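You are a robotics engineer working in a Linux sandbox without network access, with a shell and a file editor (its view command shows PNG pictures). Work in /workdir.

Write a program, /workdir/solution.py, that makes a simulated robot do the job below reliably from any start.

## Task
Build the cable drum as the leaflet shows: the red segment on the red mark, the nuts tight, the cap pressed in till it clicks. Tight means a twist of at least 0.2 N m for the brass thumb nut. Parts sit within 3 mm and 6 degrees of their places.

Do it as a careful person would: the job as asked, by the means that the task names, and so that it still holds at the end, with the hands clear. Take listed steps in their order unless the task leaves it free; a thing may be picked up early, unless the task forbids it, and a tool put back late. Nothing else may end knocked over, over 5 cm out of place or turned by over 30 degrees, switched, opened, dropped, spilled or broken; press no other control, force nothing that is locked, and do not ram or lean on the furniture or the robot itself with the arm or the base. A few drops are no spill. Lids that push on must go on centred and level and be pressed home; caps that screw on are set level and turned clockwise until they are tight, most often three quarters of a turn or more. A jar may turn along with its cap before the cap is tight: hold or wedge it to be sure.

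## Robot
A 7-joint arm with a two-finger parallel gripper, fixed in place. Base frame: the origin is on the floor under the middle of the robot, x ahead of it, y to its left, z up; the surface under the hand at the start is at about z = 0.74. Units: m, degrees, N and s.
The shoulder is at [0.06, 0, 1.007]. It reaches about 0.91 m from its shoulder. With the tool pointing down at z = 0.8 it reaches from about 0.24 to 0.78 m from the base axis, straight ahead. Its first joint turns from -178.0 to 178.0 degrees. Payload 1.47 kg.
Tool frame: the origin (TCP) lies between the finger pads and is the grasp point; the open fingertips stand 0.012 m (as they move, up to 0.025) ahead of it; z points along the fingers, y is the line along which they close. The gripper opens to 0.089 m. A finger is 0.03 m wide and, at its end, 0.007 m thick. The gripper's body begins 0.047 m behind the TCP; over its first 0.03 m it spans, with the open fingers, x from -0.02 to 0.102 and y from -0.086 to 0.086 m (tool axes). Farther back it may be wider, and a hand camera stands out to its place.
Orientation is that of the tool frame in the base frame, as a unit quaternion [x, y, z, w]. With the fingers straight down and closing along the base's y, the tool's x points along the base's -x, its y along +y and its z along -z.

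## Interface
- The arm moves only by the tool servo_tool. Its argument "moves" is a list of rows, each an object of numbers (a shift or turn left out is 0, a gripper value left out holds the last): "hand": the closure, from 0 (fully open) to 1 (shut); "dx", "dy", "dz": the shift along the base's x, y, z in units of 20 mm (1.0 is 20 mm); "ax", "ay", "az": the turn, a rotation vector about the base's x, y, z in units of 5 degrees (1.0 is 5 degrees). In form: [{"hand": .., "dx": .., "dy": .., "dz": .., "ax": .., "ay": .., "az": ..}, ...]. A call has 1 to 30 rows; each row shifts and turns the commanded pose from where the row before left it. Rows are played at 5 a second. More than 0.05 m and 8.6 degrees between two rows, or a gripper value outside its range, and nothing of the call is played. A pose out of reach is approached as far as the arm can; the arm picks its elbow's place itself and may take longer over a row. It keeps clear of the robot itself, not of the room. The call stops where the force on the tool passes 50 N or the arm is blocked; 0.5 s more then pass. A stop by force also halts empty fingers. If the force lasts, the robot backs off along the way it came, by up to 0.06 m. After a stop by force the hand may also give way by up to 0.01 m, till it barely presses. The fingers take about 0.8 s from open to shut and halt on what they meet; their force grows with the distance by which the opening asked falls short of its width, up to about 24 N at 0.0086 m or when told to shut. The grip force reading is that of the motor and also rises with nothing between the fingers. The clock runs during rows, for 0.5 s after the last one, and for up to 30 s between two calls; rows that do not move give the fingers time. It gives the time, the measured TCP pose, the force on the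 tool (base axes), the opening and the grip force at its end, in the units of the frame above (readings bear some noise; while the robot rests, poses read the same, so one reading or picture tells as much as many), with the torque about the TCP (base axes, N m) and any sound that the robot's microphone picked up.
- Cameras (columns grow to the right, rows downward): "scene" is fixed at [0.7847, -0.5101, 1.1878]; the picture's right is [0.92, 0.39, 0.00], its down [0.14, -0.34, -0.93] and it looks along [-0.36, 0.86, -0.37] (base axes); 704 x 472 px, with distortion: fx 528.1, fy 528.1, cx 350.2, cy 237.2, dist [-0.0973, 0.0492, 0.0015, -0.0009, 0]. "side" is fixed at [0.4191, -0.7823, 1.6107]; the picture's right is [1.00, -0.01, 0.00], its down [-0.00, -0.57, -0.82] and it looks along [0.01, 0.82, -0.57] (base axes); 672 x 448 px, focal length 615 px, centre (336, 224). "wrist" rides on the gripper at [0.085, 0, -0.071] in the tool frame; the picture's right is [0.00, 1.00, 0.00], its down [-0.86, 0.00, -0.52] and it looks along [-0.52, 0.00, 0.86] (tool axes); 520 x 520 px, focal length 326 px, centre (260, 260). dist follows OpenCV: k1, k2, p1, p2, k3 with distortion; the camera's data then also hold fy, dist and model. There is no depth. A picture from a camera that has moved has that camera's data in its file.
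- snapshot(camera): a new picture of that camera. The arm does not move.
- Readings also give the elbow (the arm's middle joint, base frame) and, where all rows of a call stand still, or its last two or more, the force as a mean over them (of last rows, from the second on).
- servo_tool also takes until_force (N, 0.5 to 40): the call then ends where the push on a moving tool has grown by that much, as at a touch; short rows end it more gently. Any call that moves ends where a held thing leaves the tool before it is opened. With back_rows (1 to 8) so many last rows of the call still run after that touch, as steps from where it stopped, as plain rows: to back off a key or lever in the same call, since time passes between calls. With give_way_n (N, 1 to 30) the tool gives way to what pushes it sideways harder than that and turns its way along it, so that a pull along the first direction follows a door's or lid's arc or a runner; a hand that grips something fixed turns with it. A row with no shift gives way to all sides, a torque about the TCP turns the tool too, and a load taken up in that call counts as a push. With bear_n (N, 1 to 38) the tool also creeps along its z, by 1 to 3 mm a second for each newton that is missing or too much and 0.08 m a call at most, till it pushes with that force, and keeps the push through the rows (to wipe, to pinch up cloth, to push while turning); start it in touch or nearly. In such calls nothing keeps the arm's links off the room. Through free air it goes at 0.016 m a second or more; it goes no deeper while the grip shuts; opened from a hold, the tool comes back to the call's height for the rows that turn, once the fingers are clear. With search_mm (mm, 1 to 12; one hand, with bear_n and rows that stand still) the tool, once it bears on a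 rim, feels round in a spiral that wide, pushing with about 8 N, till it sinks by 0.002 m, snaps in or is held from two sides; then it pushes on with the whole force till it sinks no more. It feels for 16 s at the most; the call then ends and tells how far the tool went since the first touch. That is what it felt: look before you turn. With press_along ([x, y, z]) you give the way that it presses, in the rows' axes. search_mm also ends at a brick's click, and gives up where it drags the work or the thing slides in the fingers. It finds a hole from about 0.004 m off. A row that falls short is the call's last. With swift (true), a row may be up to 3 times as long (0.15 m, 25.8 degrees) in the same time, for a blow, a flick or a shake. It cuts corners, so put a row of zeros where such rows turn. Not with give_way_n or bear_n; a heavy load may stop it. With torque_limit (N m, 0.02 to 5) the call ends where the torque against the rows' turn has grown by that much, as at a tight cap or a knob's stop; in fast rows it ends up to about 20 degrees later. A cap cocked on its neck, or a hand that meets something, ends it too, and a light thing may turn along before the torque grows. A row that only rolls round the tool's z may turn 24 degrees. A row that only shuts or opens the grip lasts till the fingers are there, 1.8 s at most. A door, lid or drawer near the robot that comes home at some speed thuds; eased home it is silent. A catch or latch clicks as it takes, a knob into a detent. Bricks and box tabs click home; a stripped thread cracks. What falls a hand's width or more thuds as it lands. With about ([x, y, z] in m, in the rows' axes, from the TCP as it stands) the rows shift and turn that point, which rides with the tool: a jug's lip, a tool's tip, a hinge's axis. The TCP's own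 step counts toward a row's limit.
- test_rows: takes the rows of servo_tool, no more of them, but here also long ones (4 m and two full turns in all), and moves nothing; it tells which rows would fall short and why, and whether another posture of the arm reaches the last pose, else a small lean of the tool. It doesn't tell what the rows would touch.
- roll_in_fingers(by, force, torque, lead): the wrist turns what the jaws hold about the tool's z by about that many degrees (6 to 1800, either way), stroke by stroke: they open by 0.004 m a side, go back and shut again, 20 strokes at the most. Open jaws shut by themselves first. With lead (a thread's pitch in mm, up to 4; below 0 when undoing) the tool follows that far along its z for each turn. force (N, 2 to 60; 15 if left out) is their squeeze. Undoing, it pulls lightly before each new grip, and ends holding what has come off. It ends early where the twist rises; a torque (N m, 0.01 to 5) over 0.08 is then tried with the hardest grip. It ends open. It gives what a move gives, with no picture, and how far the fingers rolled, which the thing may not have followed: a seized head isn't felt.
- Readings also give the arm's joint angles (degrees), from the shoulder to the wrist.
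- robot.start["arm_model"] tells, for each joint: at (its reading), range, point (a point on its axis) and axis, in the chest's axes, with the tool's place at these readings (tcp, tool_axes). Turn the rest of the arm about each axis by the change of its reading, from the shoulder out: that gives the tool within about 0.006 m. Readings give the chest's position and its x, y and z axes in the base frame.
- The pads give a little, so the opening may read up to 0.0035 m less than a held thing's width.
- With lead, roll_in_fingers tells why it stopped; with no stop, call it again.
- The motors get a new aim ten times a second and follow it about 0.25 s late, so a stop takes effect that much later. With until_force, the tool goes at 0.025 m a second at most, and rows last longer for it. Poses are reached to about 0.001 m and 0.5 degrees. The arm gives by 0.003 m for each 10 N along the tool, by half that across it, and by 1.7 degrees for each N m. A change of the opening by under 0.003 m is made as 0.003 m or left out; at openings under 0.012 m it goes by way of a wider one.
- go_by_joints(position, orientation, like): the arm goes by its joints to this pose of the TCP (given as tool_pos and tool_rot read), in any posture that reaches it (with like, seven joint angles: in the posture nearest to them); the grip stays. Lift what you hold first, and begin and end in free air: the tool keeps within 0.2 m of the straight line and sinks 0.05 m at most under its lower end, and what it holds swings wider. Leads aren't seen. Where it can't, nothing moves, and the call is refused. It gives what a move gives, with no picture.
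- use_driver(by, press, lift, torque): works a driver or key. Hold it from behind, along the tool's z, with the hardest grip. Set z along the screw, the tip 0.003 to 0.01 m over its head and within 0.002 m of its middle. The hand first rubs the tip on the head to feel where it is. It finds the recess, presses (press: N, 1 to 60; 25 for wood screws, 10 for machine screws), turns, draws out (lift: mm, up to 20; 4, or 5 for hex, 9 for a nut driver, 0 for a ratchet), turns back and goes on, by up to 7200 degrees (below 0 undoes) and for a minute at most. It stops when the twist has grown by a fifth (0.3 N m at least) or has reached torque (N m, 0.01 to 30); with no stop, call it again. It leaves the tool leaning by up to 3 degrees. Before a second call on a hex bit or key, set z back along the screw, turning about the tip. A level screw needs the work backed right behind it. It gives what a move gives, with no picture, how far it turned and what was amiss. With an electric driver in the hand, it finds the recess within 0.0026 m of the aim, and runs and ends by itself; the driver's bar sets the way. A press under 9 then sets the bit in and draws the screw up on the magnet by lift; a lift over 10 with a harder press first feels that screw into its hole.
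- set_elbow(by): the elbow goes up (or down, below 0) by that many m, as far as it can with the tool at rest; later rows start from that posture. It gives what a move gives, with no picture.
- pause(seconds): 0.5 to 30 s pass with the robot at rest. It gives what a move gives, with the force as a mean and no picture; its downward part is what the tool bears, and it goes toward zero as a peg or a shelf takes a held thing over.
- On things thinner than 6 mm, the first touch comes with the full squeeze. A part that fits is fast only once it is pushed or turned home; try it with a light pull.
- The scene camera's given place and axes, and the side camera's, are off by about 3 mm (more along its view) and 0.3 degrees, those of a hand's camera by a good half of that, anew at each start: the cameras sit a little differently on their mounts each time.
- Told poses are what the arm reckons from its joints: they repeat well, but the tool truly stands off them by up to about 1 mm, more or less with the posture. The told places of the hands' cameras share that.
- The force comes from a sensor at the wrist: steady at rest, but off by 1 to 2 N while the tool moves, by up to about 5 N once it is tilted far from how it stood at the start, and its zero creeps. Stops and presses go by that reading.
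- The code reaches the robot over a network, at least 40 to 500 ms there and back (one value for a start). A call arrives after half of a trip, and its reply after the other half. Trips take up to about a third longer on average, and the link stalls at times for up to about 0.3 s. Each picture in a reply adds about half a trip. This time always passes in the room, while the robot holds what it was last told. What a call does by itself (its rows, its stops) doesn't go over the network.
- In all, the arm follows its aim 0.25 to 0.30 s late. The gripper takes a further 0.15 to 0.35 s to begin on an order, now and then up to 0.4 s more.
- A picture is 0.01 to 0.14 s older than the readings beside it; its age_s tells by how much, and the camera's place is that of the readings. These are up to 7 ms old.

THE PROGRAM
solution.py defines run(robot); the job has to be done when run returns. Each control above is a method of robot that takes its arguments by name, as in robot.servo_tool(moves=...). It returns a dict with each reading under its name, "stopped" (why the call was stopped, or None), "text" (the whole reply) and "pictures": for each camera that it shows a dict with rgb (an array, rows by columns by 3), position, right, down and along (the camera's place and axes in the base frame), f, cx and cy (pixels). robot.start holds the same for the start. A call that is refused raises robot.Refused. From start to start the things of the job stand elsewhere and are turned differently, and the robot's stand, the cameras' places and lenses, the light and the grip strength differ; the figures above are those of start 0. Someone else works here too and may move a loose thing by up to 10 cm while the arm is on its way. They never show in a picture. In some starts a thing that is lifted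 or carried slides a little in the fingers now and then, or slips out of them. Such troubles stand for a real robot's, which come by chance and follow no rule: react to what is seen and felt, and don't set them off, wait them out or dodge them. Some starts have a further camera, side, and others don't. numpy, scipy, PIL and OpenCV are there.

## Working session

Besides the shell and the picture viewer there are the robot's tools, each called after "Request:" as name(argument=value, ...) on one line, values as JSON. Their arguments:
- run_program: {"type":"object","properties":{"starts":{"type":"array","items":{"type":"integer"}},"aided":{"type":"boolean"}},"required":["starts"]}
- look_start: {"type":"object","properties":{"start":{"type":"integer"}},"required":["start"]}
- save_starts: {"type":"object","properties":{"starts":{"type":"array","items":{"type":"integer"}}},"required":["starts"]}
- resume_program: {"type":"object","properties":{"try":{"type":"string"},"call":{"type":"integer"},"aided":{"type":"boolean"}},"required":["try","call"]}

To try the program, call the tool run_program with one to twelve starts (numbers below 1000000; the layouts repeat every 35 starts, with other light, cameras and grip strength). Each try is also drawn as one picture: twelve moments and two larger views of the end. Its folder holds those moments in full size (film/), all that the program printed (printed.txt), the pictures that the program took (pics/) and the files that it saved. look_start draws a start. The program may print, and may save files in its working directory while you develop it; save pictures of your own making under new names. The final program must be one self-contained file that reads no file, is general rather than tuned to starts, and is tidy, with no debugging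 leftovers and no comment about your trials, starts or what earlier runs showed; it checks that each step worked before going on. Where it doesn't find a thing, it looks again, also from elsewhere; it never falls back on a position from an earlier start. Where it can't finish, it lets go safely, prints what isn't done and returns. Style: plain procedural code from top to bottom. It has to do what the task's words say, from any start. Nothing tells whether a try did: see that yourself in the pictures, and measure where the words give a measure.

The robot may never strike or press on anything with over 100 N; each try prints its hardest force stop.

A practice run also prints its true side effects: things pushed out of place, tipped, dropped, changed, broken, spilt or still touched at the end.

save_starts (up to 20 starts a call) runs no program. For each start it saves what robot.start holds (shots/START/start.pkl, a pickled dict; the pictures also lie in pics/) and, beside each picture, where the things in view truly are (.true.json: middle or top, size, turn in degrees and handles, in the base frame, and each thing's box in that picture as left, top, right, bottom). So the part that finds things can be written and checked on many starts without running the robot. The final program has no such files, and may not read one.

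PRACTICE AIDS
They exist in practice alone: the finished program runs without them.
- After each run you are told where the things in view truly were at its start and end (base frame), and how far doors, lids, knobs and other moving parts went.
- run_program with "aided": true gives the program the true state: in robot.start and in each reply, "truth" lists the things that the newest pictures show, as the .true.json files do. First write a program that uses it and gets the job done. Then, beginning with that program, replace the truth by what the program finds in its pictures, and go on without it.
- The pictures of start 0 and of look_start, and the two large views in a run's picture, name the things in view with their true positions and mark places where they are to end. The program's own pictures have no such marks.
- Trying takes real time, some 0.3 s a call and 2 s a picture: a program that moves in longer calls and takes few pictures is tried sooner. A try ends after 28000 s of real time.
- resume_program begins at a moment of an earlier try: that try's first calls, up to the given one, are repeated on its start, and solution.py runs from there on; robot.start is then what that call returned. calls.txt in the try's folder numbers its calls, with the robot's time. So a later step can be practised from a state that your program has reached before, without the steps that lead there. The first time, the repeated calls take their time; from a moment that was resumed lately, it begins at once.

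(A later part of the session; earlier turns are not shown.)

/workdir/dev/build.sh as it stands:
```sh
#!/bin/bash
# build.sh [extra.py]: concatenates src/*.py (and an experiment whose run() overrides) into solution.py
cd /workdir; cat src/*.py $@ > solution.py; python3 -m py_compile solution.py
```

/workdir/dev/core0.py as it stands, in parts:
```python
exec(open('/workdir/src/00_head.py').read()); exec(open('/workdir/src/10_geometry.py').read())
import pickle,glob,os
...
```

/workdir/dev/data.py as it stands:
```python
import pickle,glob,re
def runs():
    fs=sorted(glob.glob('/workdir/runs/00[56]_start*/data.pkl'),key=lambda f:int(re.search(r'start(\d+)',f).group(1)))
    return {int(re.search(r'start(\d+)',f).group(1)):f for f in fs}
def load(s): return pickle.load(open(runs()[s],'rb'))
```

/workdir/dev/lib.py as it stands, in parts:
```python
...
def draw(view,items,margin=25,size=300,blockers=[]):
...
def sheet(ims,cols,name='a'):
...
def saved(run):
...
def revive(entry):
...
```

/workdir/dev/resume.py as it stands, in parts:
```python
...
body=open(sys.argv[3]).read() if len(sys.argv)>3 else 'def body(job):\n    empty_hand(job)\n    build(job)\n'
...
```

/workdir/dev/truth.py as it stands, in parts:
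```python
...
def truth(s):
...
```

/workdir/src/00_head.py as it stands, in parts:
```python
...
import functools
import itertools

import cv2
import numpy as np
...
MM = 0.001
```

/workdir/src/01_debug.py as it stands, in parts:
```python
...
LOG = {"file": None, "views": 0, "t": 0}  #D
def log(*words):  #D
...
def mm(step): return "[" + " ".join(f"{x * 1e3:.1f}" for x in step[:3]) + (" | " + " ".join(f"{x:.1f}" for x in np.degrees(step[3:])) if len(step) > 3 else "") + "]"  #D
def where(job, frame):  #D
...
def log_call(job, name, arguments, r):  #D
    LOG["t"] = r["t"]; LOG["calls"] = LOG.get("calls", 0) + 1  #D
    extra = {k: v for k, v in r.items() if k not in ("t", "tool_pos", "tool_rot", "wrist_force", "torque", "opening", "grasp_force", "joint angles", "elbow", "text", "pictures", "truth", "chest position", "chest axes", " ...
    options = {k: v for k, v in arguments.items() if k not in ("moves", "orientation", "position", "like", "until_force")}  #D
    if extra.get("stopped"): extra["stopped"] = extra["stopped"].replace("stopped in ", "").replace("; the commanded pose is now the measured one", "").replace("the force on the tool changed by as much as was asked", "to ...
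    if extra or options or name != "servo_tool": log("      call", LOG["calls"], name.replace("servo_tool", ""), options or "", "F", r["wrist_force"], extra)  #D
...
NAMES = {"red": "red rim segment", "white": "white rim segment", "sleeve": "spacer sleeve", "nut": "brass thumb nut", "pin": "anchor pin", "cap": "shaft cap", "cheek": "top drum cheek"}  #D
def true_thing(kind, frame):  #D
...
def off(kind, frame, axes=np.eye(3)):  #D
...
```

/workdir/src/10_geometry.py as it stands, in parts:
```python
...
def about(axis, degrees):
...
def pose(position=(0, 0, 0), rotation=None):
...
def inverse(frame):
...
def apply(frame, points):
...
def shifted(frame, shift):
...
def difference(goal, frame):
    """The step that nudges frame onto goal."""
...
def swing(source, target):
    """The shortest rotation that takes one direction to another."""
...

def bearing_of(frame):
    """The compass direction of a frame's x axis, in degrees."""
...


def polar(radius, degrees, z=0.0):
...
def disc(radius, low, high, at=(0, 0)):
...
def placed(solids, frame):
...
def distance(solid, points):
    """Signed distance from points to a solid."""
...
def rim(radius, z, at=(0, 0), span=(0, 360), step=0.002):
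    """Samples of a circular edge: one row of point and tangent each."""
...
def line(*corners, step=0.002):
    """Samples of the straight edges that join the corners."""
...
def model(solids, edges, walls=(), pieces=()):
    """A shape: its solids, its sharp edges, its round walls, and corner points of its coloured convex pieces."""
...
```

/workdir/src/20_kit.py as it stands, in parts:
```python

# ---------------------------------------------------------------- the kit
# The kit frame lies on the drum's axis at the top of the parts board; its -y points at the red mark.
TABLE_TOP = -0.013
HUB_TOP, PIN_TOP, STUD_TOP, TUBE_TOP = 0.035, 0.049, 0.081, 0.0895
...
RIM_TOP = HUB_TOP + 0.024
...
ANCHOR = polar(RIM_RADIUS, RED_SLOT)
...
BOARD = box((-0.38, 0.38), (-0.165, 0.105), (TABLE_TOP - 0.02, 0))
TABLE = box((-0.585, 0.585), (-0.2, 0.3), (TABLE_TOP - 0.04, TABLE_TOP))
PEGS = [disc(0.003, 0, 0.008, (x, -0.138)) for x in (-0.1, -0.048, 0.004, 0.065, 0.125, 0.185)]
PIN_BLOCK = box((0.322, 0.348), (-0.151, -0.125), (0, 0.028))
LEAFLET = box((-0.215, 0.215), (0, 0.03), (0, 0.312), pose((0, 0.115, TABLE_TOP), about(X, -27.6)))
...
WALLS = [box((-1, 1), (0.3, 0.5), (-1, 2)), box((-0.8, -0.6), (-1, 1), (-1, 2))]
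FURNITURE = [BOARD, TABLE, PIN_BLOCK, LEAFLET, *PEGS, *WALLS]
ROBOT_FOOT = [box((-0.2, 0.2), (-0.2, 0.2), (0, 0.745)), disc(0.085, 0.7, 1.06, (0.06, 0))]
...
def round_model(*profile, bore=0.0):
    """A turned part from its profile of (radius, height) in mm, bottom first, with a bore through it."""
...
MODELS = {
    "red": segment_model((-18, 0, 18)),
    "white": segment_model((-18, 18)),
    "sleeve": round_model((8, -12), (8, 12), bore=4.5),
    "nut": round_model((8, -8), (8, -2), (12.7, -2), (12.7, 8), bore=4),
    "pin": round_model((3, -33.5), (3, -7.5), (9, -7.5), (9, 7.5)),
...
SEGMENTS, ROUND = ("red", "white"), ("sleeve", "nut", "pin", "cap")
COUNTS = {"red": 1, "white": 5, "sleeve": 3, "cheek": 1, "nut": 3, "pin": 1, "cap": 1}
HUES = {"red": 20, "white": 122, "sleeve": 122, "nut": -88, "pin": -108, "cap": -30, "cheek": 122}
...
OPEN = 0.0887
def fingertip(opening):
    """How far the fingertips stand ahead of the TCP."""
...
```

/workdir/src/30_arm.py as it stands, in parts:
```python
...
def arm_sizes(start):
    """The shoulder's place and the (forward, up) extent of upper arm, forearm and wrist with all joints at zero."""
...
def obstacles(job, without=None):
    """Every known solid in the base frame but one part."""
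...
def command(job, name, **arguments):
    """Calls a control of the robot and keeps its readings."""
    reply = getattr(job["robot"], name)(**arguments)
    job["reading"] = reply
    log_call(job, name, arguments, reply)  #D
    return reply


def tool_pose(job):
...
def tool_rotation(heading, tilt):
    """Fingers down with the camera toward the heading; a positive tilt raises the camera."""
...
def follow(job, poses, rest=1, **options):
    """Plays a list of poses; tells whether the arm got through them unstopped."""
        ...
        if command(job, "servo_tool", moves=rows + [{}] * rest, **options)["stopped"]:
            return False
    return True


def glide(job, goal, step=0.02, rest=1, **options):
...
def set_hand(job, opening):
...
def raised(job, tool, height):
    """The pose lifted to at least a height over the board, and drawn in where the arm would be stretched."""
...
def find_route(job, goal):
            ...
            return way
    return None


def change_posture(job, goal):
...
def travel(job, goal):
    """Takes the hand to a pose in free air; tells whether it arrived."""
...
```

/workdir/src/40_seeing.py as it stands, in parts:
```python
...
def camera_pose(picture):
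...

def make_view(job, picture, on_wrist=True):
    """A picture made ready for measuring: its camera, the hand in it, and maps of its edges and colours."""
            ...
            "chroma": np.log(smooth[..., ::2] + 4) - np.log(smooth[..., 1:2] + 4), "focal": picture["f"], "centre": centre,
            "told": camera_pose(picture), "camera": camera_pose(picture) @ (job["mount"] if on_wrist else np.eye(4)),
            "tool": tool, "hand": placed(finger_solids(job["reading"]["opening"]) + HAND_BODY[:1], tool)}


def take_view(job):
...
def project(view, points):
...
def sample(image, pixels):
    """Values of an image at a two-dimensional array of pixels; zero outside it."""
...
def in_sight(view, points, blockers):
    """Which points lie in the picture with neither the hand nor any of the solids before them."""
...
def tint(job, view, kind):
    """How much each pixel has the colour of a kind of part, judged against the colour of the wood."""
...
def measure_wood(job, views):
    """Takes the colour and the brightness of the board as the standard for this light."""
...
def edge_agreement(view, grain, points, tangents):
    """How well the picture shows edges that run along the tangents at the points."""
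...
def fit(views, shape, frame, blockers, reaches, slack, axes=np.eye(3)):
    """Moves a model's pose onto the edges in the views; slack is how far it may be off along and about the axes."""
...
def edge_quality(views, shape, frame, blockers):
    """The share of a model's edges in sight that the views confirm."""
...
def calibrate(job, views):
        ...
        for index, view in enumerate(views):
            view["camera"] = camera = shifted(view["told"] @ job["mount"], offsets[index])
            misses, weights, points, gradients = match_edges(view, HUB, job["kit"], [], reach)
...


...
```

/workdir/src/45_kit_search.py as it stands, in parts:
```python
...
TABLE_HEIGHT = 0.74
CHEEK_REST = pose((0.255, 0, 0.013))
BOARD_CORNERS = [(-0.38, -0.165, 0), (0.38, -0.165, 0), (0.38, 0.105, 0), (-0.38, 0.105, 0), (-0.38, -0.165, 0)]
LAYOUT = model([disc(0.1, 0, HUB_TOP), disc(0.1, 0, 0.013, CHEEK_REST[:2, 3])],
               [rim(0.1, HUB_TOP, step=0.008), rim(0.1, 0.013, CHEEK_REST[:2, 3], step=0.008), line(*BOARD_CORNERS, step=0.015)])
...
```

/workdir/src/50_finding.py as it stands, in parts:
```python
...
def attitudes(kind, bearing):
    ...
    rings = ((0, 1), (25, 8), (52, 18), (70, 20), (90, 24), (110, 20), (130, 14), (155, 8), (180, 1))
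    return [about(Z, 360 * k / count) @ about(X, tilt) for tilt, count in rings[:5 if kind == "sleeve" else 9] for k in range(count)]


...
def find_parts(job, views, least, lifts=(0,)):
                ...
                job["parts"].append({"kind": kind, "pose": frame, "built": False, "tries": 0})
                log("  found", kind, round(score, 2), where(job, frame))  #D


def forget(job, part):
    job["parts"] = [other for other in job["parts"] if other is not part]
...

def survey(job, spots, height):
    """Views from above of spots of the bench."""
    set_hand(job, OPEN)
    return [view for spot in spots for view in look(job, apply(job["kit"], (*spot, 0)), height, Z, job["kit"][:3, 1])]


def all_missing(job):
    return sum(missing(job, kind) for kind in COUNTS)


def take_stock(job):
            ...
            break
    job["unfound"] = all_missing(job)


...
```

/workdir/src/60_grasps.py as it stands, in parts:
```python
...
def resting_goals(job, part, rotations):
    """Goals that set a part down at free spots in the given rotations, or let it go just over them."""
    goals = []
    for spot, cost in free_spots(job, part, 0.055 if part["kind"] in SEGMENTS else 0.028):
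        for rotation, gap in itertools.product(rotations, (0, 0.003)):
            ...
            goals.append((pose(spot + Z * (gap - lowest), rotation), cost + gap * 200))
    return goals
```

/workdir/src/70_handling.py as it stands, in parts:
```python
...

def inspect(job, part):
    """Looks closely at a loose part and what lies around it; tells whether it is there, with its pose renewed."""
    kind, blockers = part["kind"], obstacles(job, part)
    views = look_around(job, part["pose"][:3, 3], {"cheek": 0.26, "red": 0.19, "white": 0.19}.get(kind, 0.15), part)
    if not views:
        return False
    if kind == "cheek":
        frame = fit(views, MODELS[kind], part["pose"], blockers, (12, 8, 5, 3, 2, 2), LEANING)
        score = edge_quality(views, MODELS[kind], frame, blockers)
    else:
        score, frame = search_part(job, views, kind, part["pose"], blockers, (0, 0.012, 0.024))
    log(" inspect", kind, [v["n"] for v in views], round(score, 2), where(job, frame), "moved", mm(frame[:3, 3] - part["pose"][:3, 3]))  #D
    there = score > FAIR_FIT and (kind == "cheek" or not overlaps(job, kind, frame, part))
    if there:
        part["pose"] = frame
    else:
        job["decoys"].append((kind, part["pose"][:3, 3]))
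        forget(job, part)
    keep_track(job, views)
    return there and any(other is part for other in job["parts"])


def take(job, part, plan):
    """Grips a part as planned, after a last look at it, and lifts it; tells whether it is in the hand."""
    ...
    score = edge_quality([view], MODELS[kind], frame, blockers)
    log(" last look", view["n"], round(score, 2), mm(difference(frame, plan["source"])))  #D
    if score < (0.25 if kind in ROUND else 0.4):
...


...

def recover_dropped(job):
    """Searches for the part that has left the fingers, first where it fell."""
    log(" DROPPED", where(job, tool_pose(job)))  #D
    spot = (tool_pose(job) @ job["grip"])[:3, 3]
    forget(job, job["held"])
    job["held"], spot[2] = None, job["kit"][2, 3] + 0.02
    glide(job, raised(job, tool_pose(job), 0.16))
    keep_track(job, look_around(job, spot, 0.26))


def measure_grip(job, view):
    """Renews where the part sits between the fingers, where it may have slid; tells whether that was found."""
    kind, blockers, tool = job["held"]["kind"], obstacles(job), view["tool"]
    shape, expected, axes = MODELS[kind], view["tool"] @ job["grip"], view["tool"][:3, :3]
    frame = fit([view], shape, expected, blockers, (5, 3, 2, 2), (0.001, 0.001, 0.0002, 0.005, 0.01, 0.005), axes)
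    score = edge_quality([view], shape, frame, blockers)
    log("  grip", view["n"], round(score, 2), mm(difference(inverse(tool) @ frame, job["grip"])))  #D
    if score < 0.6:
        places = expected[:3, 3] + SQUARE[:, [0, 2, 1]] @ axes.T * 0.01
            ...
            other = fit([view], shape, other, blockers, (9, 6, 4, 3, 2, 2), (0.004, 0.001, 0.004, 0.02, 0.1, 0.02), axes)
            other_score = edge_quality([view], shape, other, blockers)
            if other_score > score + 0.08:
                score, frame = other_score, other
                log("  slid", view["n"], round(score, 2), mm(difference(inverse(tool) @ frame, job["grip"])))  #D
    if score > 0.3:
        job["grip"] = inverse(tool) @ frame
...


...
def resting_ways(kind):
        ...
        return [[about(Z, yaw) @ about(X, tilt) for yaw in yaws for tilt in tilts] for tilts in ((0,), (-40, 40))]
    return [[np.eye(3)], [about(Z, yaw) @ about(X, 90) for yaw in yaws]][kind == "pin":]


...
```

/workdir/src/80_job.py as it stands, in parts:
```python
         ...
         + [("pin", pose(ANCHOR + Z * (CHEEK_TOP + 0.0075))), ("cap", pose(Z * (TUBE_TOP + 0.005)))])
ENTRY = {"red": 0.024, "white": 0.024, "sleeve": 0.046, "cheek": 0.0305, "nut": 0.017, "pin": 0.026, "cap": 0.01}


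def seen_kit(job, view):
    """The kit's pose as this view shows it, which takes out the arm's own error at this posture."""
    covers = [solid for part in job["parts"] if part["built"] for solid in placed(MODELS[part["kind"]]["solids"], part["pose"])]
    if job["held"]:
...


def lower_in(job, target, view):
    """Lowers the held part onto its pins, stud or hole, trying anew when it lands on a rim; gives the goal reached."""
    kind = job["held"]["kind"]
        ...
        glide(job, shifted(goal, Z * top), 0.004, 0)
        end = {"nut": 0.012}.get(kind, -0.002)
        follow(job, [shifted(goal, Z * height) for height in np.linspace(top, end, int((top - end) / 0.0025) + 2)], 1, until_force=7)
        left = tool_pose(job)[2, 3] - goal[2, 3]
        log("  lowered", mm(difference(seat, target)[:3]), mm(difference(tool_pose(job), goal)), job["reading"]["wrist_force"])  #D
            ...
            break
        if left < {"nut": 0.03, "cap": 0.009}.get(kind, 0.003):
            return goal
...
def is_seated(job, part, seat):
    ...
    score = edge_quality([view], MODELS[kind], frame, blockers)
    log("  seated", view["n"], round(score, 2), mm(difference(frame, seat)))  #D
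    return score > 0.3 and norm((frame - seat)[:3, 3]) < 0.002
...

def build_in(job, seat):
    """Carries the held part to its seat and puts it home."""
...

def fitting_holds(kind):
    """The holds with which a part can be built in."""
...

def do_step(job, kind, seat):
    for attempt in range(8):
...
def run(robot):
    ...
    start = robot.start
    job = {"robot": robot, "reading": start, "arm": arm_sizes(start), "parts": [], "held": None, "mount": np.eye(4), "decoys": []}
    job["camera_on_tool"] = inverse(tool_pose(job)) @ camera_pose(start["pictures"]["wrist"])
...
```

Request:
resume_program(try="012_start6", call=257, aided=true)

```text
start 6: the program ran to its end; ended at 890 s after 62 calls; force stops 0; side effects: none; picture: runs/013_start6/film.png
truly, at the start (base frame, m): red rim segment middle [0.39, 0.468, 0.765], turned -43.0 degrees; white rim segment middle [0.3, 0.558, 0.765], turned -48.0 degrees; white rim segment middle [0.447, 0.524, 0.765], turned -47.0 degrees; white rim segment middle [0.362, 0.66, 0.765], turned 47.0 degrees; white rim segment middle [0.334, 0.411, 0.765], turned -44.0 degrees; white rim segment middle [0.213, 0.532, 0.765], turned 109.0 degrees; top drum cheek middle [0.723, 0.171, 0.771], turned -45.0 degrees; spacer sleeve middle [0.254, 0.428, 0.766], turned -91.0 degrees; spacer sleeve middle [0.334, 0.312, 0.752], turned 14.0 degrees; spacer sleeve middle [0.296, 0.367, 0.766], turned -170.0 degrees; anchor pin middle [0.682, 0.017, 0.776], turned -45.0 degrees; brass thumb nut middle [0.485, 0.195, 0.761], turned -100.0 degrees; brass thumb nut middle [0.533, 0.165, 0.761], turned -45.0 degrees; brass thumb nut middle [0.409, 0.3, 0.761], turned 61.0 degrees; shaft cap middle [0.631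, 0.061, 0.763], turned 131.0 degrees; drum hub middle [0.542, 0.351, 0.798], turned -45.0 degrees
truly, at the end (base frame, m): red rim segment middle [0.487, 0.296, 0.799], turned -45.0 degrees; white rim segment middle [0.618, 0.331, 0.799], turned 75.0 degrees; white rim segment middle [0.563, 0.276, 0.799], turned 15.0 degrees; top drum cheek middle [0.542, 0.351, 0.822], turned -45.0 degrees; anchor pin middle [0.682, 0.017, 0.776], turned -45.0 degrees; brass thumb nut middle [0.485, 0.195, 0.761], turned -100.0 degrees; brass thumb nut middle [0.556, 0.404, 0.824], turned -74.0 degrees; brass thumb nut middle [0.409, 0.3, 0.761], turned 61.0 degrees; shaft cap middle [0.631, 0.061, 0.763], turned 131.0 degrees; drum hub middle [0.542, 0.351, 0.798], turned -45.0 degrees; drum parts board middle [0.521, 0.33, 0.76], turned -45.0 degrees; drum leaflet middle [0.69, 0.499, 0.873], turned -45.0 degrees
```

```bash
cd /workdir && cut -c1-220 runs/013_start6/log.txt | grep -v pause
```

```text
792 start -73.0 [-0.15, -0.07, 0.02]
795 0.3 0.57 [-0.04, -0.05, -0.01] -73.0
798 0.3 0.11 [-0.17, -0.02, 0.05] -73.0
801 0.5 0.46 [-0.12, -0.07, -0.03] -73.0
804 0.5 0.46 [-0.04, -0.06, -0.08] -73.0
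807 0.7 0.34 [0.0, -0.13, -0.05] -73.0
810 0.7 0.8 [-0.11, -0.02, -0.1] -73.0
813 1 1.03 [-0.05, -0.06, -0.13] -73.0
816 1 1.03 [-0.08, -0.11, -0.13] -73.0
819 1 0.92 [-0.11, -0.09, -0.19] -72.0
822 1.5 1.38 [0.01, -0.03, -0.26] -72.0
825 1.5 1.72 [-0.17, -0.05, -0.23] -71.0
828 2 1.72 [-0.16, -0.09, -0.1] -70.0
831 2 2.29 [-0.09, -0.13, -0.11] -68.0
834 3 3.0 [-0.16, -0.11, -0.1] -65.0
836 open -65.0
850       call 34 roll_in_fingers {'by': 720, 'force': 20, 'torque': 0.3, 'lead': 1.25} F [-0.7, 0.4, -0.3] {'stopped': 'the twist at the wrist rose to the torque asked for', 'fingers rolled': 10.0, 'strokes': 2}
850 -71.0
854 -0.3 0.11 [-0.02, -0.17, 0.05] -71.0
857 -0.3 -0.11 [-0.09, -0.12, 0.19] -72.0
860 -0.5 -0.69 [-0.17, -0.05, 0.26] -72.0
863 -0.5 -0.23 [0.06, -0.15, 0.19] -72.0
866 -0.7 -0.69 [0.02, -0.12, 0.21] -72.0
869 -0.7 -0.69 [-0.05, -0.13, 0.32] -72.0
872 -1 -1.15 [0.01, -0.09, 0.25] -73.0
875 -1 -0.92 [0.02, -0.09, 0.23] -73.0
878 -1 -1.15 [-0.13, -0.07, 0.3] -73.0
881 -1.5 -1.38 [-0.16, -0.05, 0.25] -73.0
884 -1.5 -1.49 [-0.07, -0.09, 0.25] -74.0
886 -2 -2.3 [-0.1, -0.07, 0.23] -74.0
889 open -74.0
```

```bash
cd /workdir && python3 - <<'E'
exec(open('dev/lib.py').read())
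for run in ('009_start0','009_start6'):
    print(run,[(e[1]['held']['kind'],e[1]['reading']['grasp_force'],e[1]['reading']['opening']) for e in saved(run) if e[1]['held']][:14])
E
```

```text
009_start0 [('red', 23.7, 0.024), ('white', 23.6, 0.024), ('white', 24.3, 0.024), ('white', 23.7, 0.024), ('white', 23.7, 0.024), ('white', 24.0, 0.024), ('white', 24.0, 0.024), ('sleeve', 23.7, 0.0155), ('sleeve', 23.9, 0.0155), ('sleeve', 24.7, 0.0155), ('sleeve', 23.7, 0.016), ('sleeve', 23.3, 0.016)]
009_start6 [('red', 27.7, 0.0239), ('white', 28.5, 0.0239), ('white', 27.9, 0.0235), ('white', 28.1, 0.0239), ('white', 27.6, 0.0239), ('white', 27.9, 0.0239), ('sleeve', 27.8, 0.016), ('sleeve', 27.7, 0.0155), ('sleeve', 27.9, 0.0155), ('sleeve', 28.0, 0.016), ('cheek', 28.0, 0.046), ('nut', 27.8, 0.0256), ('nut', 0.0, 0.0384), ('nut', 0.1, 0.0384)]
```

```bash
cd /workdir && python3 dev/v.py 009_start6 49 70 93 94 -s 400 -c 4 -z
```

```text
(no output)
```

View /workdir/view/a.png

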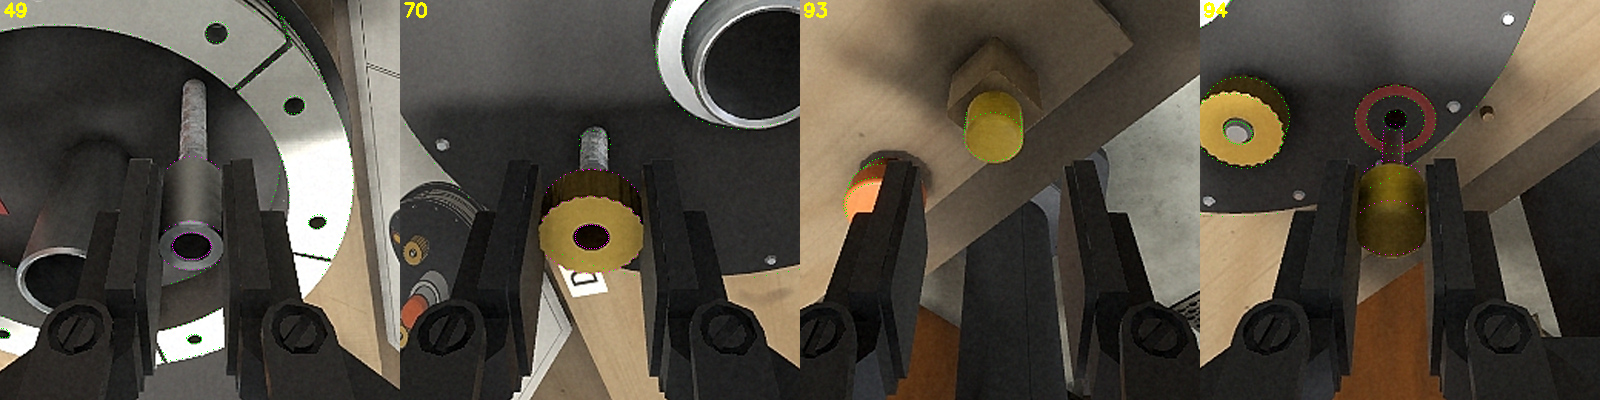

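```bash
cd /workdir && python3 - <<'E'
def sub(f,a,b,n=1):
    s=open(f).read(); assert s.count(a)>=1,(f,a); open(f,'w').write(s.replace(a,b) if n==0 else s.replace(a,b,n))
sub('src/30_arm.py','''    job["reading"] = reply
''','''    job["reading"] = reply
    job["clicked"] |= "click" in str(reply.get("heard"))
''')
sub('src/70_handling.py','''            other_score = edge_quality([view], shape, other, blockers)
            if other_score > score + 0.08:
                score, frame = other_score, other
                log("  slid", view["n"], round(score, 2), mm(difference(inverse(tool) @ frame, job["grip"])))  #D
''','''            slide = difference(other, expected)
            other_score = edge_quality([view], shape, other, blockers)
            merit = other_score - 0.06 - 10 * norm(slide[:3]) - 0.35 * norm(slide[3:])
            if merit > best:
                best, score, frame = merit, other_score, other
                log("  slid", view["n"], round(score, 2), mm(difference(inverse(tool) @ frame, job["grip"])), off(kind, frame, axes))  #D
''')
sub('src/70_handling.py','''    score = edge_quality([view], shape, frame, blockers)
    log("  grip", view["n"], round(score, 2), mm(difference(inverse(tool) @ frame, job["grip"])))  #D
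''','''    best = score = edge_quality([view], shape, frame, blockers)
    log("  grip", view["n"], round(score, 2), mm(difference(inverse(tool) @ frame, job["grip"])), off(kind, expected, axes))  #D
''')
sub('src/70_handling.py','''"moved", mm(frame[:3, 3] - part["pose"][:3, 3]))''','''"moved", mm(frame[:3, 3] - part["pose"][:3, 3]), off(kind, frame))''')
sub('src/70_handling.py','''mm(difference(frame, plan["source"])))  #D''','''mm(difference(frame, plan["source"])), off(kind, plan["source"]))  #D''')
sub('src/50_finding.py','''where(job, frame))  #D


def forget(''','''where(job, frame), off(kind, frame))  #D


def forget(''')
sub('src/80_job.py','''mm(difference(frame, seat)))  #D''','''mm(difference(frame, seat)), off(kind, seat))  #D''')
sub('src/80_job.py','''"decoys": []}''','''"decoys": [], "clicked": False}''')
E
cat > dev/b_cap.py <<'E'
def body(job):
    job['clicked']=False
    seat=job['kit']@SEATS[-1][1]; view=take_view(job); measure_grip(job,view)
    goal=tool_for(job,seat); top=tool_pose(job)[2,3]-goal[2,3]
    def cap():
        take_view(job); t=true_thing('cap',seat)[1]; return t['centre'],t['tilt']
    glide(job,shifted(goal,Z*top),0.004,0)
    follow(job,[shifted(goal,Z*h) for h in np.linspace(top,-.002,9)],1,until_force=5)
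    log('lowered',mm(difference(tool_pose(job),goal)),job['reading']['wrist_force'],cap())
    r=command(job,'servo_tool',moves=[{}]*8,bear_n=8); log(mm(difference(tool_pose(job),goal)),cap())
    let_go(job,.032); log(cap()); set_hand(job,0)
    tip=pose(seat[:3,3]+Z*(.005+fingertip(0)),tool_pose(job)[:3,:3])
    glide(job,shifted(tip,Z*.015)); glide(job,shifted(tip,-Z*.003),.003,until_force=4); log(mm(difference(tool_pose(job),tip)),cap())
    for f in (12,18,24,30,38):
        r=command(job,'servo_tool',moves=[{}]*10,bear_n=f); log(r['mean force'],mm(difference(tool_pose(job),tip)),cap())
    glide(job,shifted(tip,Z*.04)); set_hand(job,.06); part=[p for p in job['parts'] if p['kind']=='cap'][0]; is_seated(job,part,seat)
E
python3 dev/resume.py 009_start6 99 dev/b_cap.py
```

```text
resume 009_start6 call 340
```

Request:
resume_program(try="009_start6", call=340, aided=true)

```text
start 6: the program ran to its end; ended at 1384 s after 26 calls; force stops 0; side effects: none; picture: runs/014_start6/film.png
truly, at the start (base frame, m): red rim segment middle [0.39, 0.468, 0.765], turned -43.0 degrees; white rim segment middle [0.3, 0.558, 0.765], turned -48.0 degrees; white rim segment middle [0.447, 0.524, 0.765], turned -47.0 degrees; white rim segment middle [0.362, 0.66, 0.765], turned 47.0 degrees; white rim segment middle [0.334, 0.411, 0.765], turned -44.0 degrees; white rim segment middle [0.213, 0.532, 0.765], turned 109.0 degrees; top drum cheek middle [0.723, 0.171, 0.771], turned -45.0 degrees; spacer sleeve middle [0.254, 0.428, 0.766], turned -91.0 degrees; spacer sleeve middle [0.334, 0.312, 0.752], turned 14.0 degrees; spacer sleeve middle [0.296, 0.367, 0.766], turned -170.0 degrees; anchor pin middle [0.682, 0.017, 0.776], turned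 -45.0 degrees; brass thumb nut middle [0.485, 0.195, 0.761], turned -100.0 degrees; brass thumb nut middle [0.533, 0.165, 0.761], turned -45.0 degrees; brass thumb nut middle [0.409, 0.3, 0.761], turned 61.0 degrees; shaft cap middle [0.631, 0.061, 0.763], turned 131.0 degrees; drum hub middle [0.542, 0.351, 0.798], turned -45.0 degrees
truly, at the end (base frame, m): red rim segment middle [0.488, 0.296, 0.799], turned -45.0 degrees; white rim segment middle [0.619, 0.332, 0.799], turned 75.0 degrees; white rim segment middle [0.564, 0.276, 0.799], turned 15.0 degrees; top drum cheek middle [0.543, 0.352, 0.822], turned -45.0 degrees; anchor pin middle [0.485, 0.293, 0.811], turned -44.0 degrees; brass thumb nut middle [0.491, 0.338, 0.824], turned -155.0 degrees; brass thumb nut middle [0.557, 0.404, 0.824], turned -132.0 degrees; brass thumb nut middle [0.582, 0.314, 0.824], turned -157.0 degrees; shaft cap middle [0.543, 0.352, 0.844], turned 131.0 degrees; drum hub middle [0.543, 0.352, 0.798], turned -45.0 degrees; drum parts board middle [0.522, 0.33, 0.76], turned -45.0 degrees; drum leaflet middle [0.69, 0.499, 0.873], turned -45.0 degrees
```

```bash
cd /workdir && cut -c1-170 runs/014_start6/log.txt | grep -v pause
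```

```text
0   grip 1 0.64 [-0.6 -0.2 -0.1 | 0.0 -0.0 0.0] 
1346       call 3   F [-0.9, 0.6, 0.5] {'stopped': "row 10: touch; the commanded pose now lies on the row's line, as far along as the tool got", 'stopped in row 10': "the
1346 lowered [0.1 0.9 1.6 | -0.2 -0.1 0.0] [-0.9, 0.6, 0.5] ([0.543, 0.352, 0.845], 0)
1349       call 5  {'bear_n': 8} F [-4.3, -1.7, 7.8] {}
1349 [0.4 0.8 1.5 | -0.1 -0.0 0.0] ([0.543, 0.352, 0.845], 0)
1354 ([0.543, 0.352, 0.845], 0)
1360       call 12   F [-0.9, 0.5, 0.5] {'stopped': "row 7: touch; the commanded pose now lies on the row's line, as far along as the tool got", 'stopped in row 7': "the 
1360 [0.3 0.5 2.4 | 0.0 0.0 0.0] ([0.543, 0.352, 0.845], 0)
1364       call 14  {'bear_n': 12} F [-6.1, -3.1, 12.1] {}
1364 [-5.73, -2.85, 11.16] [0.6 0.7 2.0 | 0.2 0.0 0.0] ([0.543, 0.352, 0.845], 1)
1368       call 16  {'bear_n': 18} F [-8.7, -5.1, 18.1] {'heard': 'snap'}
1368 [-7.68, -4.42, 17.16] [0.3 0.4 0.9 | 0.2 -0.1 0.0] ([0.543, 0.352, 0.844], 0)
1371       call 18  {'bear_n': 24} F [-11.5, -7.0, 24.2] {}
1371 [-11.24, -6.9, 23.35] [0.6 0.3 0.9 | 0.3 -0.0 0.0] ([0.543, 0.352, 0.844], 0)
1375       call 20  {'bear_n': 30} F [-12.4, -7.8, 29.4] {}
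1375 [-12.91, -8.12, 29.17] [0.7 0.2 0.9 | 0.5 -0.3 0.0] ([0.543, 0.352, 0.844], 0)
1379       call 22  {'bear_n': 38} F [-16.8, -10.9, 38.4] {}
1379 [-16.18, -10.51, 37.21] [1.0 0.5 1.0 | 0.5 -0.3 0.0] ([0.543, 0.352, 0.844], 0)
1383   seated 11 0.7 [0.6 1.0 0.1 | 0.0 0.0 -0.0] 
```

```bash
cd /workdir && python3 - <<'E'
exec(open('dev/lib.py').read())
S=saved('009_start6'); ims=[]
st=round_model((45,0),(45,8),(15,8),(15,18))
for n in (67,68,75,76,83,84,91,92,96,97):
    job,v=revive(S[n-1]); fr=job['kit']@pose((.255,0,0))
    if in_sight(v,apply(fr,rim(.04,.008)[:,:3]),[]).mean()>.8: ims.append(draw(v,[(st,fr)],12,380)); print(n)
sheet(ims[:4],4)
E
```

```text
92
```

View /workdir/view/a.png

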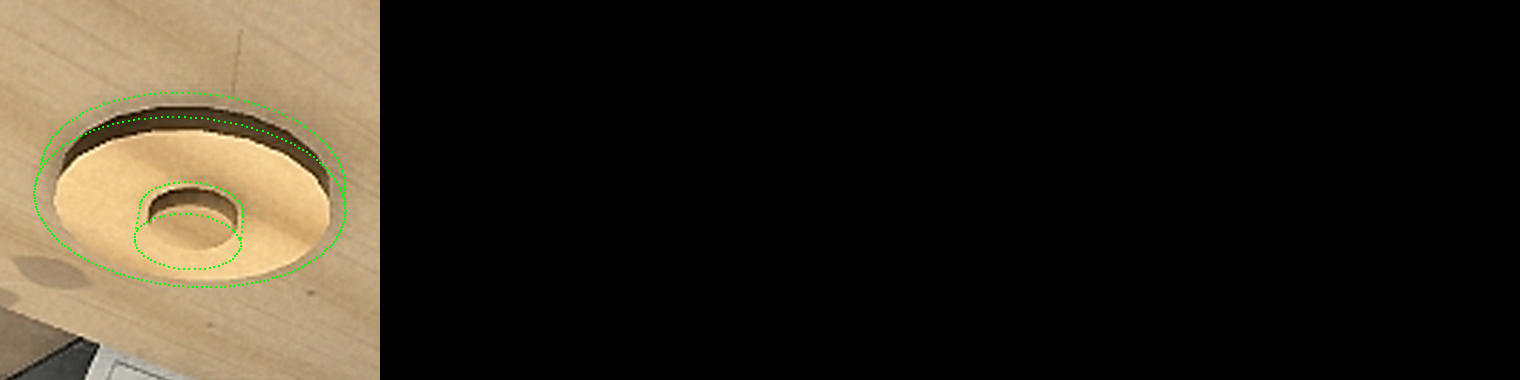

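```bash
cd /workdir && cat > /tmp/sub.py <<'E'
def sub(f,a,b):
    f='/workdir/src/'+f; s=open(f).read(); assert s.count(a)==1,(f,s.count(a),a); open(f,'w').write(s.replace(a,b))
def between(f,a,b,new):
    f='/workdir/src/'+f; s=open(f).read(); i=s.index(a); j=s.index(b,i) if b else len(s); open(f,'w').write(s[:i]+new+s[j:])
E
cp /tmp/sub.py dev/sub.py; python3 - <<'E'
exec(open('/workdir/dev/sub.py').read())
sub('20_kit.py','''FURNITURE = [BOARD, TABLE, PIN_BLOCK, LEAFLET, *PEGS, *WALLS]''','''CHEEK_REST = pose((0.255, 0, 0.013))
CHEEK_STAND = [disc(0.04, 0, 0.008, CHEEK_REST[:2, 3]), disc(0.0125, 0.008, 0.014, CHEEK_REST[:2, 3])]
FURNITURE = [BOARD, TABLE, PIN_BLOCK, LEAFLET, *CHEEK_STAND, *PEGS, *WALLS]''')
between('45_kit_search.py','# ------',None,'''# ---------------------------------------------------------------- finding the dark discs

TABLE_HEIGHT = 0.74
BOARD_CORNERS = [(-0.38, -0.165, 0), (0.38, -0.165, 0), (0.38, 0.105, 0), (-0.38, 0.105, 0), (-0.38, -0.165, 0)]
LAYOUT = model([disc(0.1, 0, HUB_TOP), disc(0.1, 0, 0.013, CHEEK_REST[:2, 3])],
               [rim(0.1, HUB_TOP, step=0.008), rim(0.1, 0.013, CHEEK_REST[:2, 3], step=0.008), line(*BOARD_CORNERS, step=0.015)])


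def coarse_maps(view, blur):
    """A view with its blurred edge grain and a map of what is dark grey."""
    brightness = view["image"].mean(2) / view["image"].mean()
    return view, cv2.GaussianBlur(view["grain"], (0, 0), blur) * blur, np.exp(-brightness ** 4 - (view["chroma"] ** 2).sum(2) / 0.05)


def disc_scores(maps, places, rotation, edges, faces):
    """For each place, how well the views show the edges, and dark grey at the points of the faces."""
    scores = np.zeros(len(places))
    for (view, grain, dark), first in itertools.product(maps, range(0, len(places), 20000)):
        some = places[first:first + 20000, None]
        scores[first:first + 20000] += (edge_agreement(view, grain, some + edges[:, :3] @ rotation.T, edges[:, 3:] @ rotation.T).mean(1)
                                        + 0.5 * sample(dark, project(view, some + faces @ rotation.T)).mean(1))
    return scores


def guess_kit(views):
    """The pose at which the board with its two dark discs best suits the views."""
    maps, face = [coarse_maps(view, 2) for view in views], rim(0.07, HUB_TOP, step=0.03)[:, :3]
    grid = np.mgrid[0:0.9:0.008, -0.8:0.8:0.008, 0:1][..., 0].transpose(1, 2, 0) + Z * (TABLE_HEIGHT - TABLE_TOP)
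    scores = disc_scores(maps, grid.reshape(-1, 3), np.eye(3), rim(0.1, HUB_TOP, step=0.015), face).reshape(grid.shape[:2])
    peaks = scores == ndimage.maximum_filter(scores, 9)
    places = grid[peaks][np.argsort(-scores[peaks])[:8]]
    places = (places[:, None] + np.mgrid[-1:2, -1:2, 0:1].reshape(3, -1).T * 0.006).reshape(-1, 3)
    faces = np.vstack([face, face + CHEEK_REST[:3, 3] - Z * HUB_TOP])
    table = np.array([disc_scores(maps, places, about(Z, yaw), LAYOUT["edges"], faces) for yaw in range(0, 360, 2)])
    yaw, place = np.unravel_index(table.argmax(), table.shape)
    return fit(views, LAYOUT, pose(places[place], about(Z, 2 * yaw)), [], (6, 4, 3), (0.01, 0.01, 0.001, 1e-4, 1e-4, 0.1))


def fit_cheek(job, views, guess, blockers):
    """Fits the cheek from a rough pose, turned to where its red ring shows; gives (quality, pose)."""
    frame = fit(views, MODELS["cheek"], guess, blockers, (14, 10, 7, 5, 3), (0.01, 0.01, 0.005, 0.1, 0.1, 0.001))
    spins = np.array([frame @ pose(rotation=about(Z, spin)) for spin in range(0, 360, 2)])
    rings = np.array([apply(spin, rim(0.011, 0, ANCHOR)[:, :3]) for spin in spins])
    redness = sum(sample(tint(job, view, "red") * (1 - view["glare"]), project(view, rings)).mean(1) for view in views)
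    frame = fit(views, MODELS["cheek"], spins[redness.argmax()], blockers, (6, 4, 3, 2, 2), (0.003, 0.003, 0.003, 0.1, 0.1, 0.1))
    return edge_quality(views, MODELS["cheek"], frame, blockers), frame


def search_cheek(job, views, guess, blockers):
    """Looks for the cheek at a guessed pose, and then all around it, level or leaning; gives (quality, pose)."""
    fits = [fit_cheek(job, views, guess, blockers)]
    if fits[0][0] < 0.65:
        places = np.mgrid[-0.128:0.13:0.008, -0.128:0.13:0.008, 0:0.1:0.01].reshape(3, -1).T + [*guess[:2, 3], job["kit"][2, 3]]
        places = places[distance(placed([disc(0.1, -0.02, RIM_TOP)], job["kit"])[0], places) > 0]
        edges, face = np.vstack([rim(0.1, 0, step=0.02), rim(0.0228, 0.015, step=0.012)]), rim(0.07, 0, step=0.04)[:, :3]
        maps, trials = [coarse_maps(view, 3) for view in views], []
        for rotation in leanings(((0, 1), (8, 6), (16, 12), (24, 16), (33, 20))):
            scores = disc_scores(maps, places, rotation, edges, face)
            trials += [(scores[index], pose(places[index], rotation)) for index in np.argsort(-scores)[:2]]
        fits += [fit_cheek(job, views, frame, blockers) for _, frame in sorted(trials, key=lambda trial: -trial[0])[:12]]
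    return max(fits, key=lambda entry: entry[0])
''')
sub('10_geometry.py','''def bearing_of(frame):''','''def leanings(rings):
    """Rotations that lean the z axis by each (tilt, count) toward that many bearings."""
    return [about(Z, 360 * k / count) @ about(X, tilt) for tilt, count in rings for k in range(count)]


def bearing_of(frame):''')
sub('50_finding.py','''    return [about(Z, 360 * k / count) @ about(X, tilt) for tilt, count in rings[:5 if kind == "sleeve" else 9] for k in range(count)]''','''    return leanings(rings[:5] if kind == "sleeve" else rings)''')
between('50_finding.py','def survey(','def all_missing','''def survey(job, spots, height):
    """Views from above of spots of the bench, each round from another side."""
    set_hand(job, OPEN)
    wish = Z + polar(0.35, 140 * job["rounds"]) * (job["rounds"] > 0)
    return [view for spot in spots for view in look(job, apply(job["kit"], (*spot, 0)), height, wish, job["kit"][:3, 1])]


''')
sub('50_finding.py','''    job["unfound"] = all_missing(job)
''','''    job["unfound"], job["rounds"] = all_missing(job), job["rounds"] + 1
''')
between('70_handling.py','def inspect(','def take(','''def inspect(job, part):
    """Looks closely at a loose part and what lies around it; tells whether it is there, with its pose renewed."""
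    kind, blockers = part["kind"], obstacles(job, part)
    views = look_around(job, part["pose"][:3, 3], {"cheek": 0.29, "red": 0.19, "white": 0.19}.get(kind, 0.15), part)
    if not views:
        return False
    if kind == "cheek":
        score, frame = search_cheek(job, views, part["pose"], blockers)
    else:
        score, frame = search_part(job, views, kind, part["pose"], blockers, (0, 0.012, 0.024))
    log(" inspect", kind, [v["n"] for v in views], round(score, 2), where(job, frame), "moved", mm(frame[:3, 3] - part["pose"][:3, 3]), off(kind, frame))  #D
    there = score > GOOD_FIT if kind == "cheek" else score > FAIR_FIT and not overlaps(job, kind, frame, part)
    if there or kind == "cheek":
        part["pose"] = frame
    else:
        job["decoys"].append((kind, part["pose"][:3, 3]))
        forget(job, part)
    keep_track(job, views)
    return there and any(other is part for other in job["parts"])


''')
between('70_handling.py','def recover_dropped','def measure_grip','''def recover_dropped(job):
    """Searches for the part that has left the fingers, first where it fell."""
    log(" DROPPED", where(job, tool_pose(job)))  #D
    part, job["held"] = job["held"], None
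    spot = np.r_[(tool_pose(job) @ job["grip"])[:2, 3], job["kit"][2, 3] + 0.02]
    part["pose"] = pose(spot)
    if part["kind"] != "cheek":
        forget(job, part)
    glide(job, raised(job, tool_pose(job), 0.18))
    if part["kind"] == "cheek":
        inspect(job, part)
    else:
        keep_track(job, look_around(job, spot, 0.26))


''')
sub('70_handling.py','''    return [[np.eye(3)], [about(Z, yaw) @ about(X, 90) for yaw in yaws]][kind == "pin":]''','''    upright, lying = [np.eye(3)], [about(Z, yaw) @ about(X, 90) for yaw in yaws]
    return {"cheek": [[about(Z, yaw) for yaw in yaws]], "pin": [lying]}.get(kind, [upright, lying])''')
sub('60_grasps.py','''    goals = []
    for spot, cost in free_spots''','''    if part["kind"] == "cheek":
        return [(job["kit"] @ CHEEK_REST @ pose(rotation=rotation), 0) for rotation in rotations]
    goals = []
    for spot, cost in free_spots''')
between('80_job.py','ENTRY = ','def seen_kit','''ENTRY = {"red": 0.024, "white": 0.024, "sleeve": 0.046, "cheek": 0.0305, "nut": 0.017, "pin": 0.026, "cap": 0.01}
STAYS_PROUD = {"nut": 0.011, "cap": 0.004}
PITCH, THREAD_LENGTH, NUT_TORQUE, NUT_OPENING = 1.25, 0.007, 0.3, 0.036


''')
sub('80_job.py','''        end = {"nut": 0.012}.get(kind, -0.002)
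        follow(job, [shifted(goal, Z * height) for height in np.linspace(top, end, int((top - end) / 0.0025) + 2)], 1, until_force=7)
''','''        follow(job, [shifted(goal, Z * height) for height in np.linspace(top, -0.002, int(top / 0.0025) + 3)], 1, until_force=7)
''')
sub('80_job.py','''{"nut": 0.03, "cap": 0.009}.get(kind, 0.003)''','''STAYS_PROUD.get(kind, 0.003)''')
between('80_job.py','def build_in','def fitting_holds','''def upright_at(job, fingertips, opening):
    """The tool pose that points straight down, turned as it is now, with the fingertips at a point."""
    axes = tool_pose(job)[:3, :3]
    return pose(fingertips + Z * fingertip(opening), swing(axes[:, 2], -Z) @ axes)


def tighten(job, seat):
    """Runs a nut down its stud until the wrist feels it tight, then turns on till the fingers slip; tells whether it is tight."""
    rolled = 0
    for _ in range(7):
        reply = command(job, "roll_in_fingers", by=1800, force=20, torque=NUT_TORQUE, lead=PITCH)
        rolled += abs(reply.get("fingers rolled") or 0)
        set_hand(job, NUT_OPENING)
        glide(job, upright_at(job, seat[:3, 3] + Z * (0.0015 + max(THREAD_LENGTH - rolled / 360 * PITCH * MM, 0)), 0.0254), 0.004)
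        slipped_at = re.search(r"about ([\\d.]+) N m", reply["stopped"] or "")
        if "torque asked" in (reply["stopped"] or "") or (slipped_at and float(slipped_at[1]) > 0.22):
            stroke = [{"az": 1.5}] * 4 + [{}, {"hand": 1}] + [{"az": -1}] * 6
            command(job, "servo_tool", moves=stroke)
            log("  finished", job["reading"]["torque"], job["reading"]["grasp_force"], off("nut", seat))  #D
            return True
    return False


def press_cap(job, seat):
    """Presses the cap with the shut fingertips, harder each time, until it clicks; tells whether it did."""
    set_hand(job, 0)
    top = upright_at(job, seat[:3, 3] + Z * 0.005, 0)
    for options in ({"bear_n": 25}, {"bear_n": 38, "give_way_n": 4}, {"bear_n": 38}):
        glide(job, shifted(top, Z * 0.008), 0.008)
        glide(job, top, 0.003, until_force=4)
        command(job, "servo_tool", moves=[{}] * 15, **options)
        if job["clicked"]:
            break
    else:
        glide(job, shifted(top, -Z * 0.01), 0.002, 0, until_force=8)
    glide(job, shifted(top, Z * 0.04), 0.008)
    set_hand(job, 0.05)
    return job["clicked"]


def build_in(job, seat):
    """Carries the held part to its seat and puts it home; tells whether that worked."""
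    part, kind = job["held"], job["held"]["kind"]
    job["clicked"] = False
    target, view = carry(job, seat_goals(kind, seat), seat[2, 3] + ENTRY[kind] + 0.005)
    if target is None or not lower_in(job, target, view):
        return False
    width, home = job["reading"]["opening"], True
    if kind == "nut":
        home = tighten(job, seat)
    let_go(job, width)
    if kind == "cap":
        home = press_cap(job, seat)
    if home and is_seated(job, part, seat):
        part["pose"], part["built"] = seat, True
    return part["built"]


''')
sub('80_job.py','''trying anew when it lands on a rim; gives the goal reached."""''','''trying anew when it lands on a rim; tells whether it went in."""''')
sub('80_job.py','''            return goal
''','''            return True
''')
sub('80_job.py','''            break
    return None
''','''            break
    return False
''')
between('80_job.py','def do_step',None,'''def next_part(job, kind):
    """The loose part of a kind to try next: first one that lies on the drum, else the least tried; None if none is found."""
    for last_look in (False, False, True):
        loose = [part for part in job["parts"] if part["kind"] == kind and not part["built"]]
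        if loose or last_look:
            return min(loose, key=lambda part: part["tries"] - 3 * (norm((part["pose"] - job["kit"])[:2, 3]) < 0.105), default=None)
        take_stock(job)


def do_step(job, kind, seat):
    """Builds in one part of a kind; tells whether that worked."""
    for _ in range(12):
        part = next_part(job, kind)
        if part is None:
            break
        part["tries"] += 1
        if not inspect(job, part):
            continue
        plan = plan_move(job, part, seat_goals(kind, seat), fitting_holds(kind))
        log(" plan", plan and (round(float(plan["cost"]), 2), [round(float(v), 3) for k, v in plan["hold"].items() if k != "tool"], where(job, plan["target"] @ plan["hold"]["tool"])))  #D
        if plan is None:
            part["tries"] -= move_aside(job, part)
        elif take(job, part, plan) and build_in(job, seat):
            return True
        empty_hand(job)
    return False


def measure_kit(job, views):
    """Guesses the kit's pose from far views and measures it from close by; tells whether the hub was there."""
    job["kit"], job["mount"] = guess_kit(views), np.eye(4)
    job["parts"] = [{"kind": "cheek", "pose": job["kit"] @ CHEEK_REST, "built": False, "tries": 0}]
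    hub, (right, back, _) = apply(job["kit"], Z * 0.04), job["kit"][:3, :3].T
    views = look(job, hub, 0.27, Z, back)
    if not views:
        return False
    job["kit"] = fit(views, LAYOUT, job["kit"], [], (20, 14, 8, 5, 3), (0.01, 0.01, 0.001, 1e-4, 1e-4, 0.1))
    for away, wish, heading in ((0.2, right + 1.5 * Z, right), (0.17, back + 3 * Z, back), (0.2, 1.5 * Z - right, -right)):
        views += look(job, hub, away, wish, heading)
    score = calibrate(job, views)
    log("kit", round(score, 2), job["kit"][:3, 3] * 1e3, mm(difference(job["mount"], np.eye(4))))  #D
    job["parts"][0]["pose"] = job["kit"] @ CHEEK_REST
    measure_wood(job, views)
    return score > 0.5


def locate_kit(job):
    """Finds the kit, with further views from the hand's first place if need be; tells whether it was found."""
    views, first_place = [make_view(job, picture) for picture in job["robot"].start["pictures"].values()], tool_pose(job)
    for heading in (0, 60, 120):
        if measure_kit(job, views):
            return True
        if travel(job, pose(first_place[:3, 3], tool_rotation(heading, 40))):
            views.append(take_view(job))
    return measure_kit(job, views)


def build(job):
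    """Goes through the leaflet's steps; gives the kinds of the parts that are not built in."""
    for index, (kind, seat) in enumerate(SEATS):
        if index < sum(part["built"] for part in job["parts"]): continue  #D
        log("STEP", kind, round(time.process_time()))  #D
        if not do_step(job, kind, job["kit"] @ seat):
            return [kind for kind, _ in SEATS[index:]]
    return []


def run(robot):
    LOG["file"] = open("log.txt", "w")  #D
    start = robot.start
    job = {"robot": robot, "reading": start, "arm": arm_sizes(start), "parts": [], "held": None, "mount": np.eye(4),
           "decoys": [], "rounds": 0, "clicked": False}
    job["camera_on_tool"] = inverse(tool_pose(job)) @ camera_pose(start["pictures"]["wrist"])
    if not locate_kit(job):
        print("Not done: the drum's hub was not found, so nothing is built.")
        return
    take_stock(job)
    left = build(job)
    glide(job, raised(job, tool_pose(job), 0.2))
    print("Not done, still to be built in: " + ", ".join(NAMES[kind] for kind in left) + "." if left else "The drum is built.")
''')
sub('30_arm.py','''"click" in str(reply.get("heard"))''','''any(sound in str(reply.get("heard")) for sound in ("click", "snap"))''')
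sub('00_head.py','import itertools\n','import itertools\nimport re\n')
s=open('/workdir/src/01_debug.py').read(); line=[l for l in s.split('\n') if l.startswith('NAMES')][0]
sub('01_debug.py',line+'\n','')
sub('20_kit.py','COUNTS = ','''NAMES = {"red": "red rim segment", "white": "white rim segment", "sleeve": "spacer sleeve", "cheek": "top drum cheek",
         "nut": "brass thumb nut", "pin": "anchor pin", "cap": "shaft cap"}
COUNTS = ''')
sub('40_seeing.py','def make_view(job, picture, on_wrist=True):','def make_view(job, picture):')
sub('40_seeing.py','''@ (job["mount"] if on_wrist else np.eye(4)),''','''@ job["mount"],''')
sub('01_debug.py','''and v is not None}''','''and v is not None and not k.startswith("stopped in")}''')
sub('01_debug.py','''.replace("; the commanded pose is now the measured one", "")''','''.split("; the commanded")[0]''')
E
cat > dev/r.py <<'E'
#!/usr/bin/env python3
# r.py NNN [start ...]: the notable lines of the logs of a run
import sys,glob,re,os
for d in sorted(glob.glob(f'/workdir/runs/{sys.argv[1]}_start*'),key=lambda d:int(d.split('start')[-1])):
    s=d.split('start')[-1]
    if sys.argv[2:] and s not in sys.argv[2:]: continue
    L=open(d+'/log.txt').read().split('\n'); pr=open(d+'/printed.txt').read().strip() if os.path.exists(d+'/printed.txt') else ''
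    print('==',s,pr[-300:] if 'Traceback' in pr else pr[:90],'t',L[-2].split()[0]); step=''; k=0; seen=set(); out=[]
    for l in L:
        w=l.split()
        if len(w)<2: continue
        if w[1]=='STEP': k+=1; step=f'{k}:{w[2]}'; seen=set(); continue
        if w[1] in('seed',): continue
        again=w[1] in seen and w[1] in('inspect','lowered'); seen.add(w[1])
        if (again or 'TRUTH' in l or w[1] in('gone','DROPPED','slid','travel','carry','blocked','aside') or 'plan None' in l or (w[1]=='found' and k) or ('thud' in l or 'crack' in l)
            or (w[1]=='call' and 'stopped' in l and 'touch' not in l and 'torque asked' not in l) or ('roll_in' in l and 'touch' in l)):
            out.append(step+' '+re.sub(r'np.float64|\s+',' ',l)[:190])
    n=int(os.environ.get('N',14)); print('\n'.join(out[:n]+([f'... {len(out)-n} more'] if len(out)>n else [])))
E
dev/build.sh && echo ok
```

```text
ok
```

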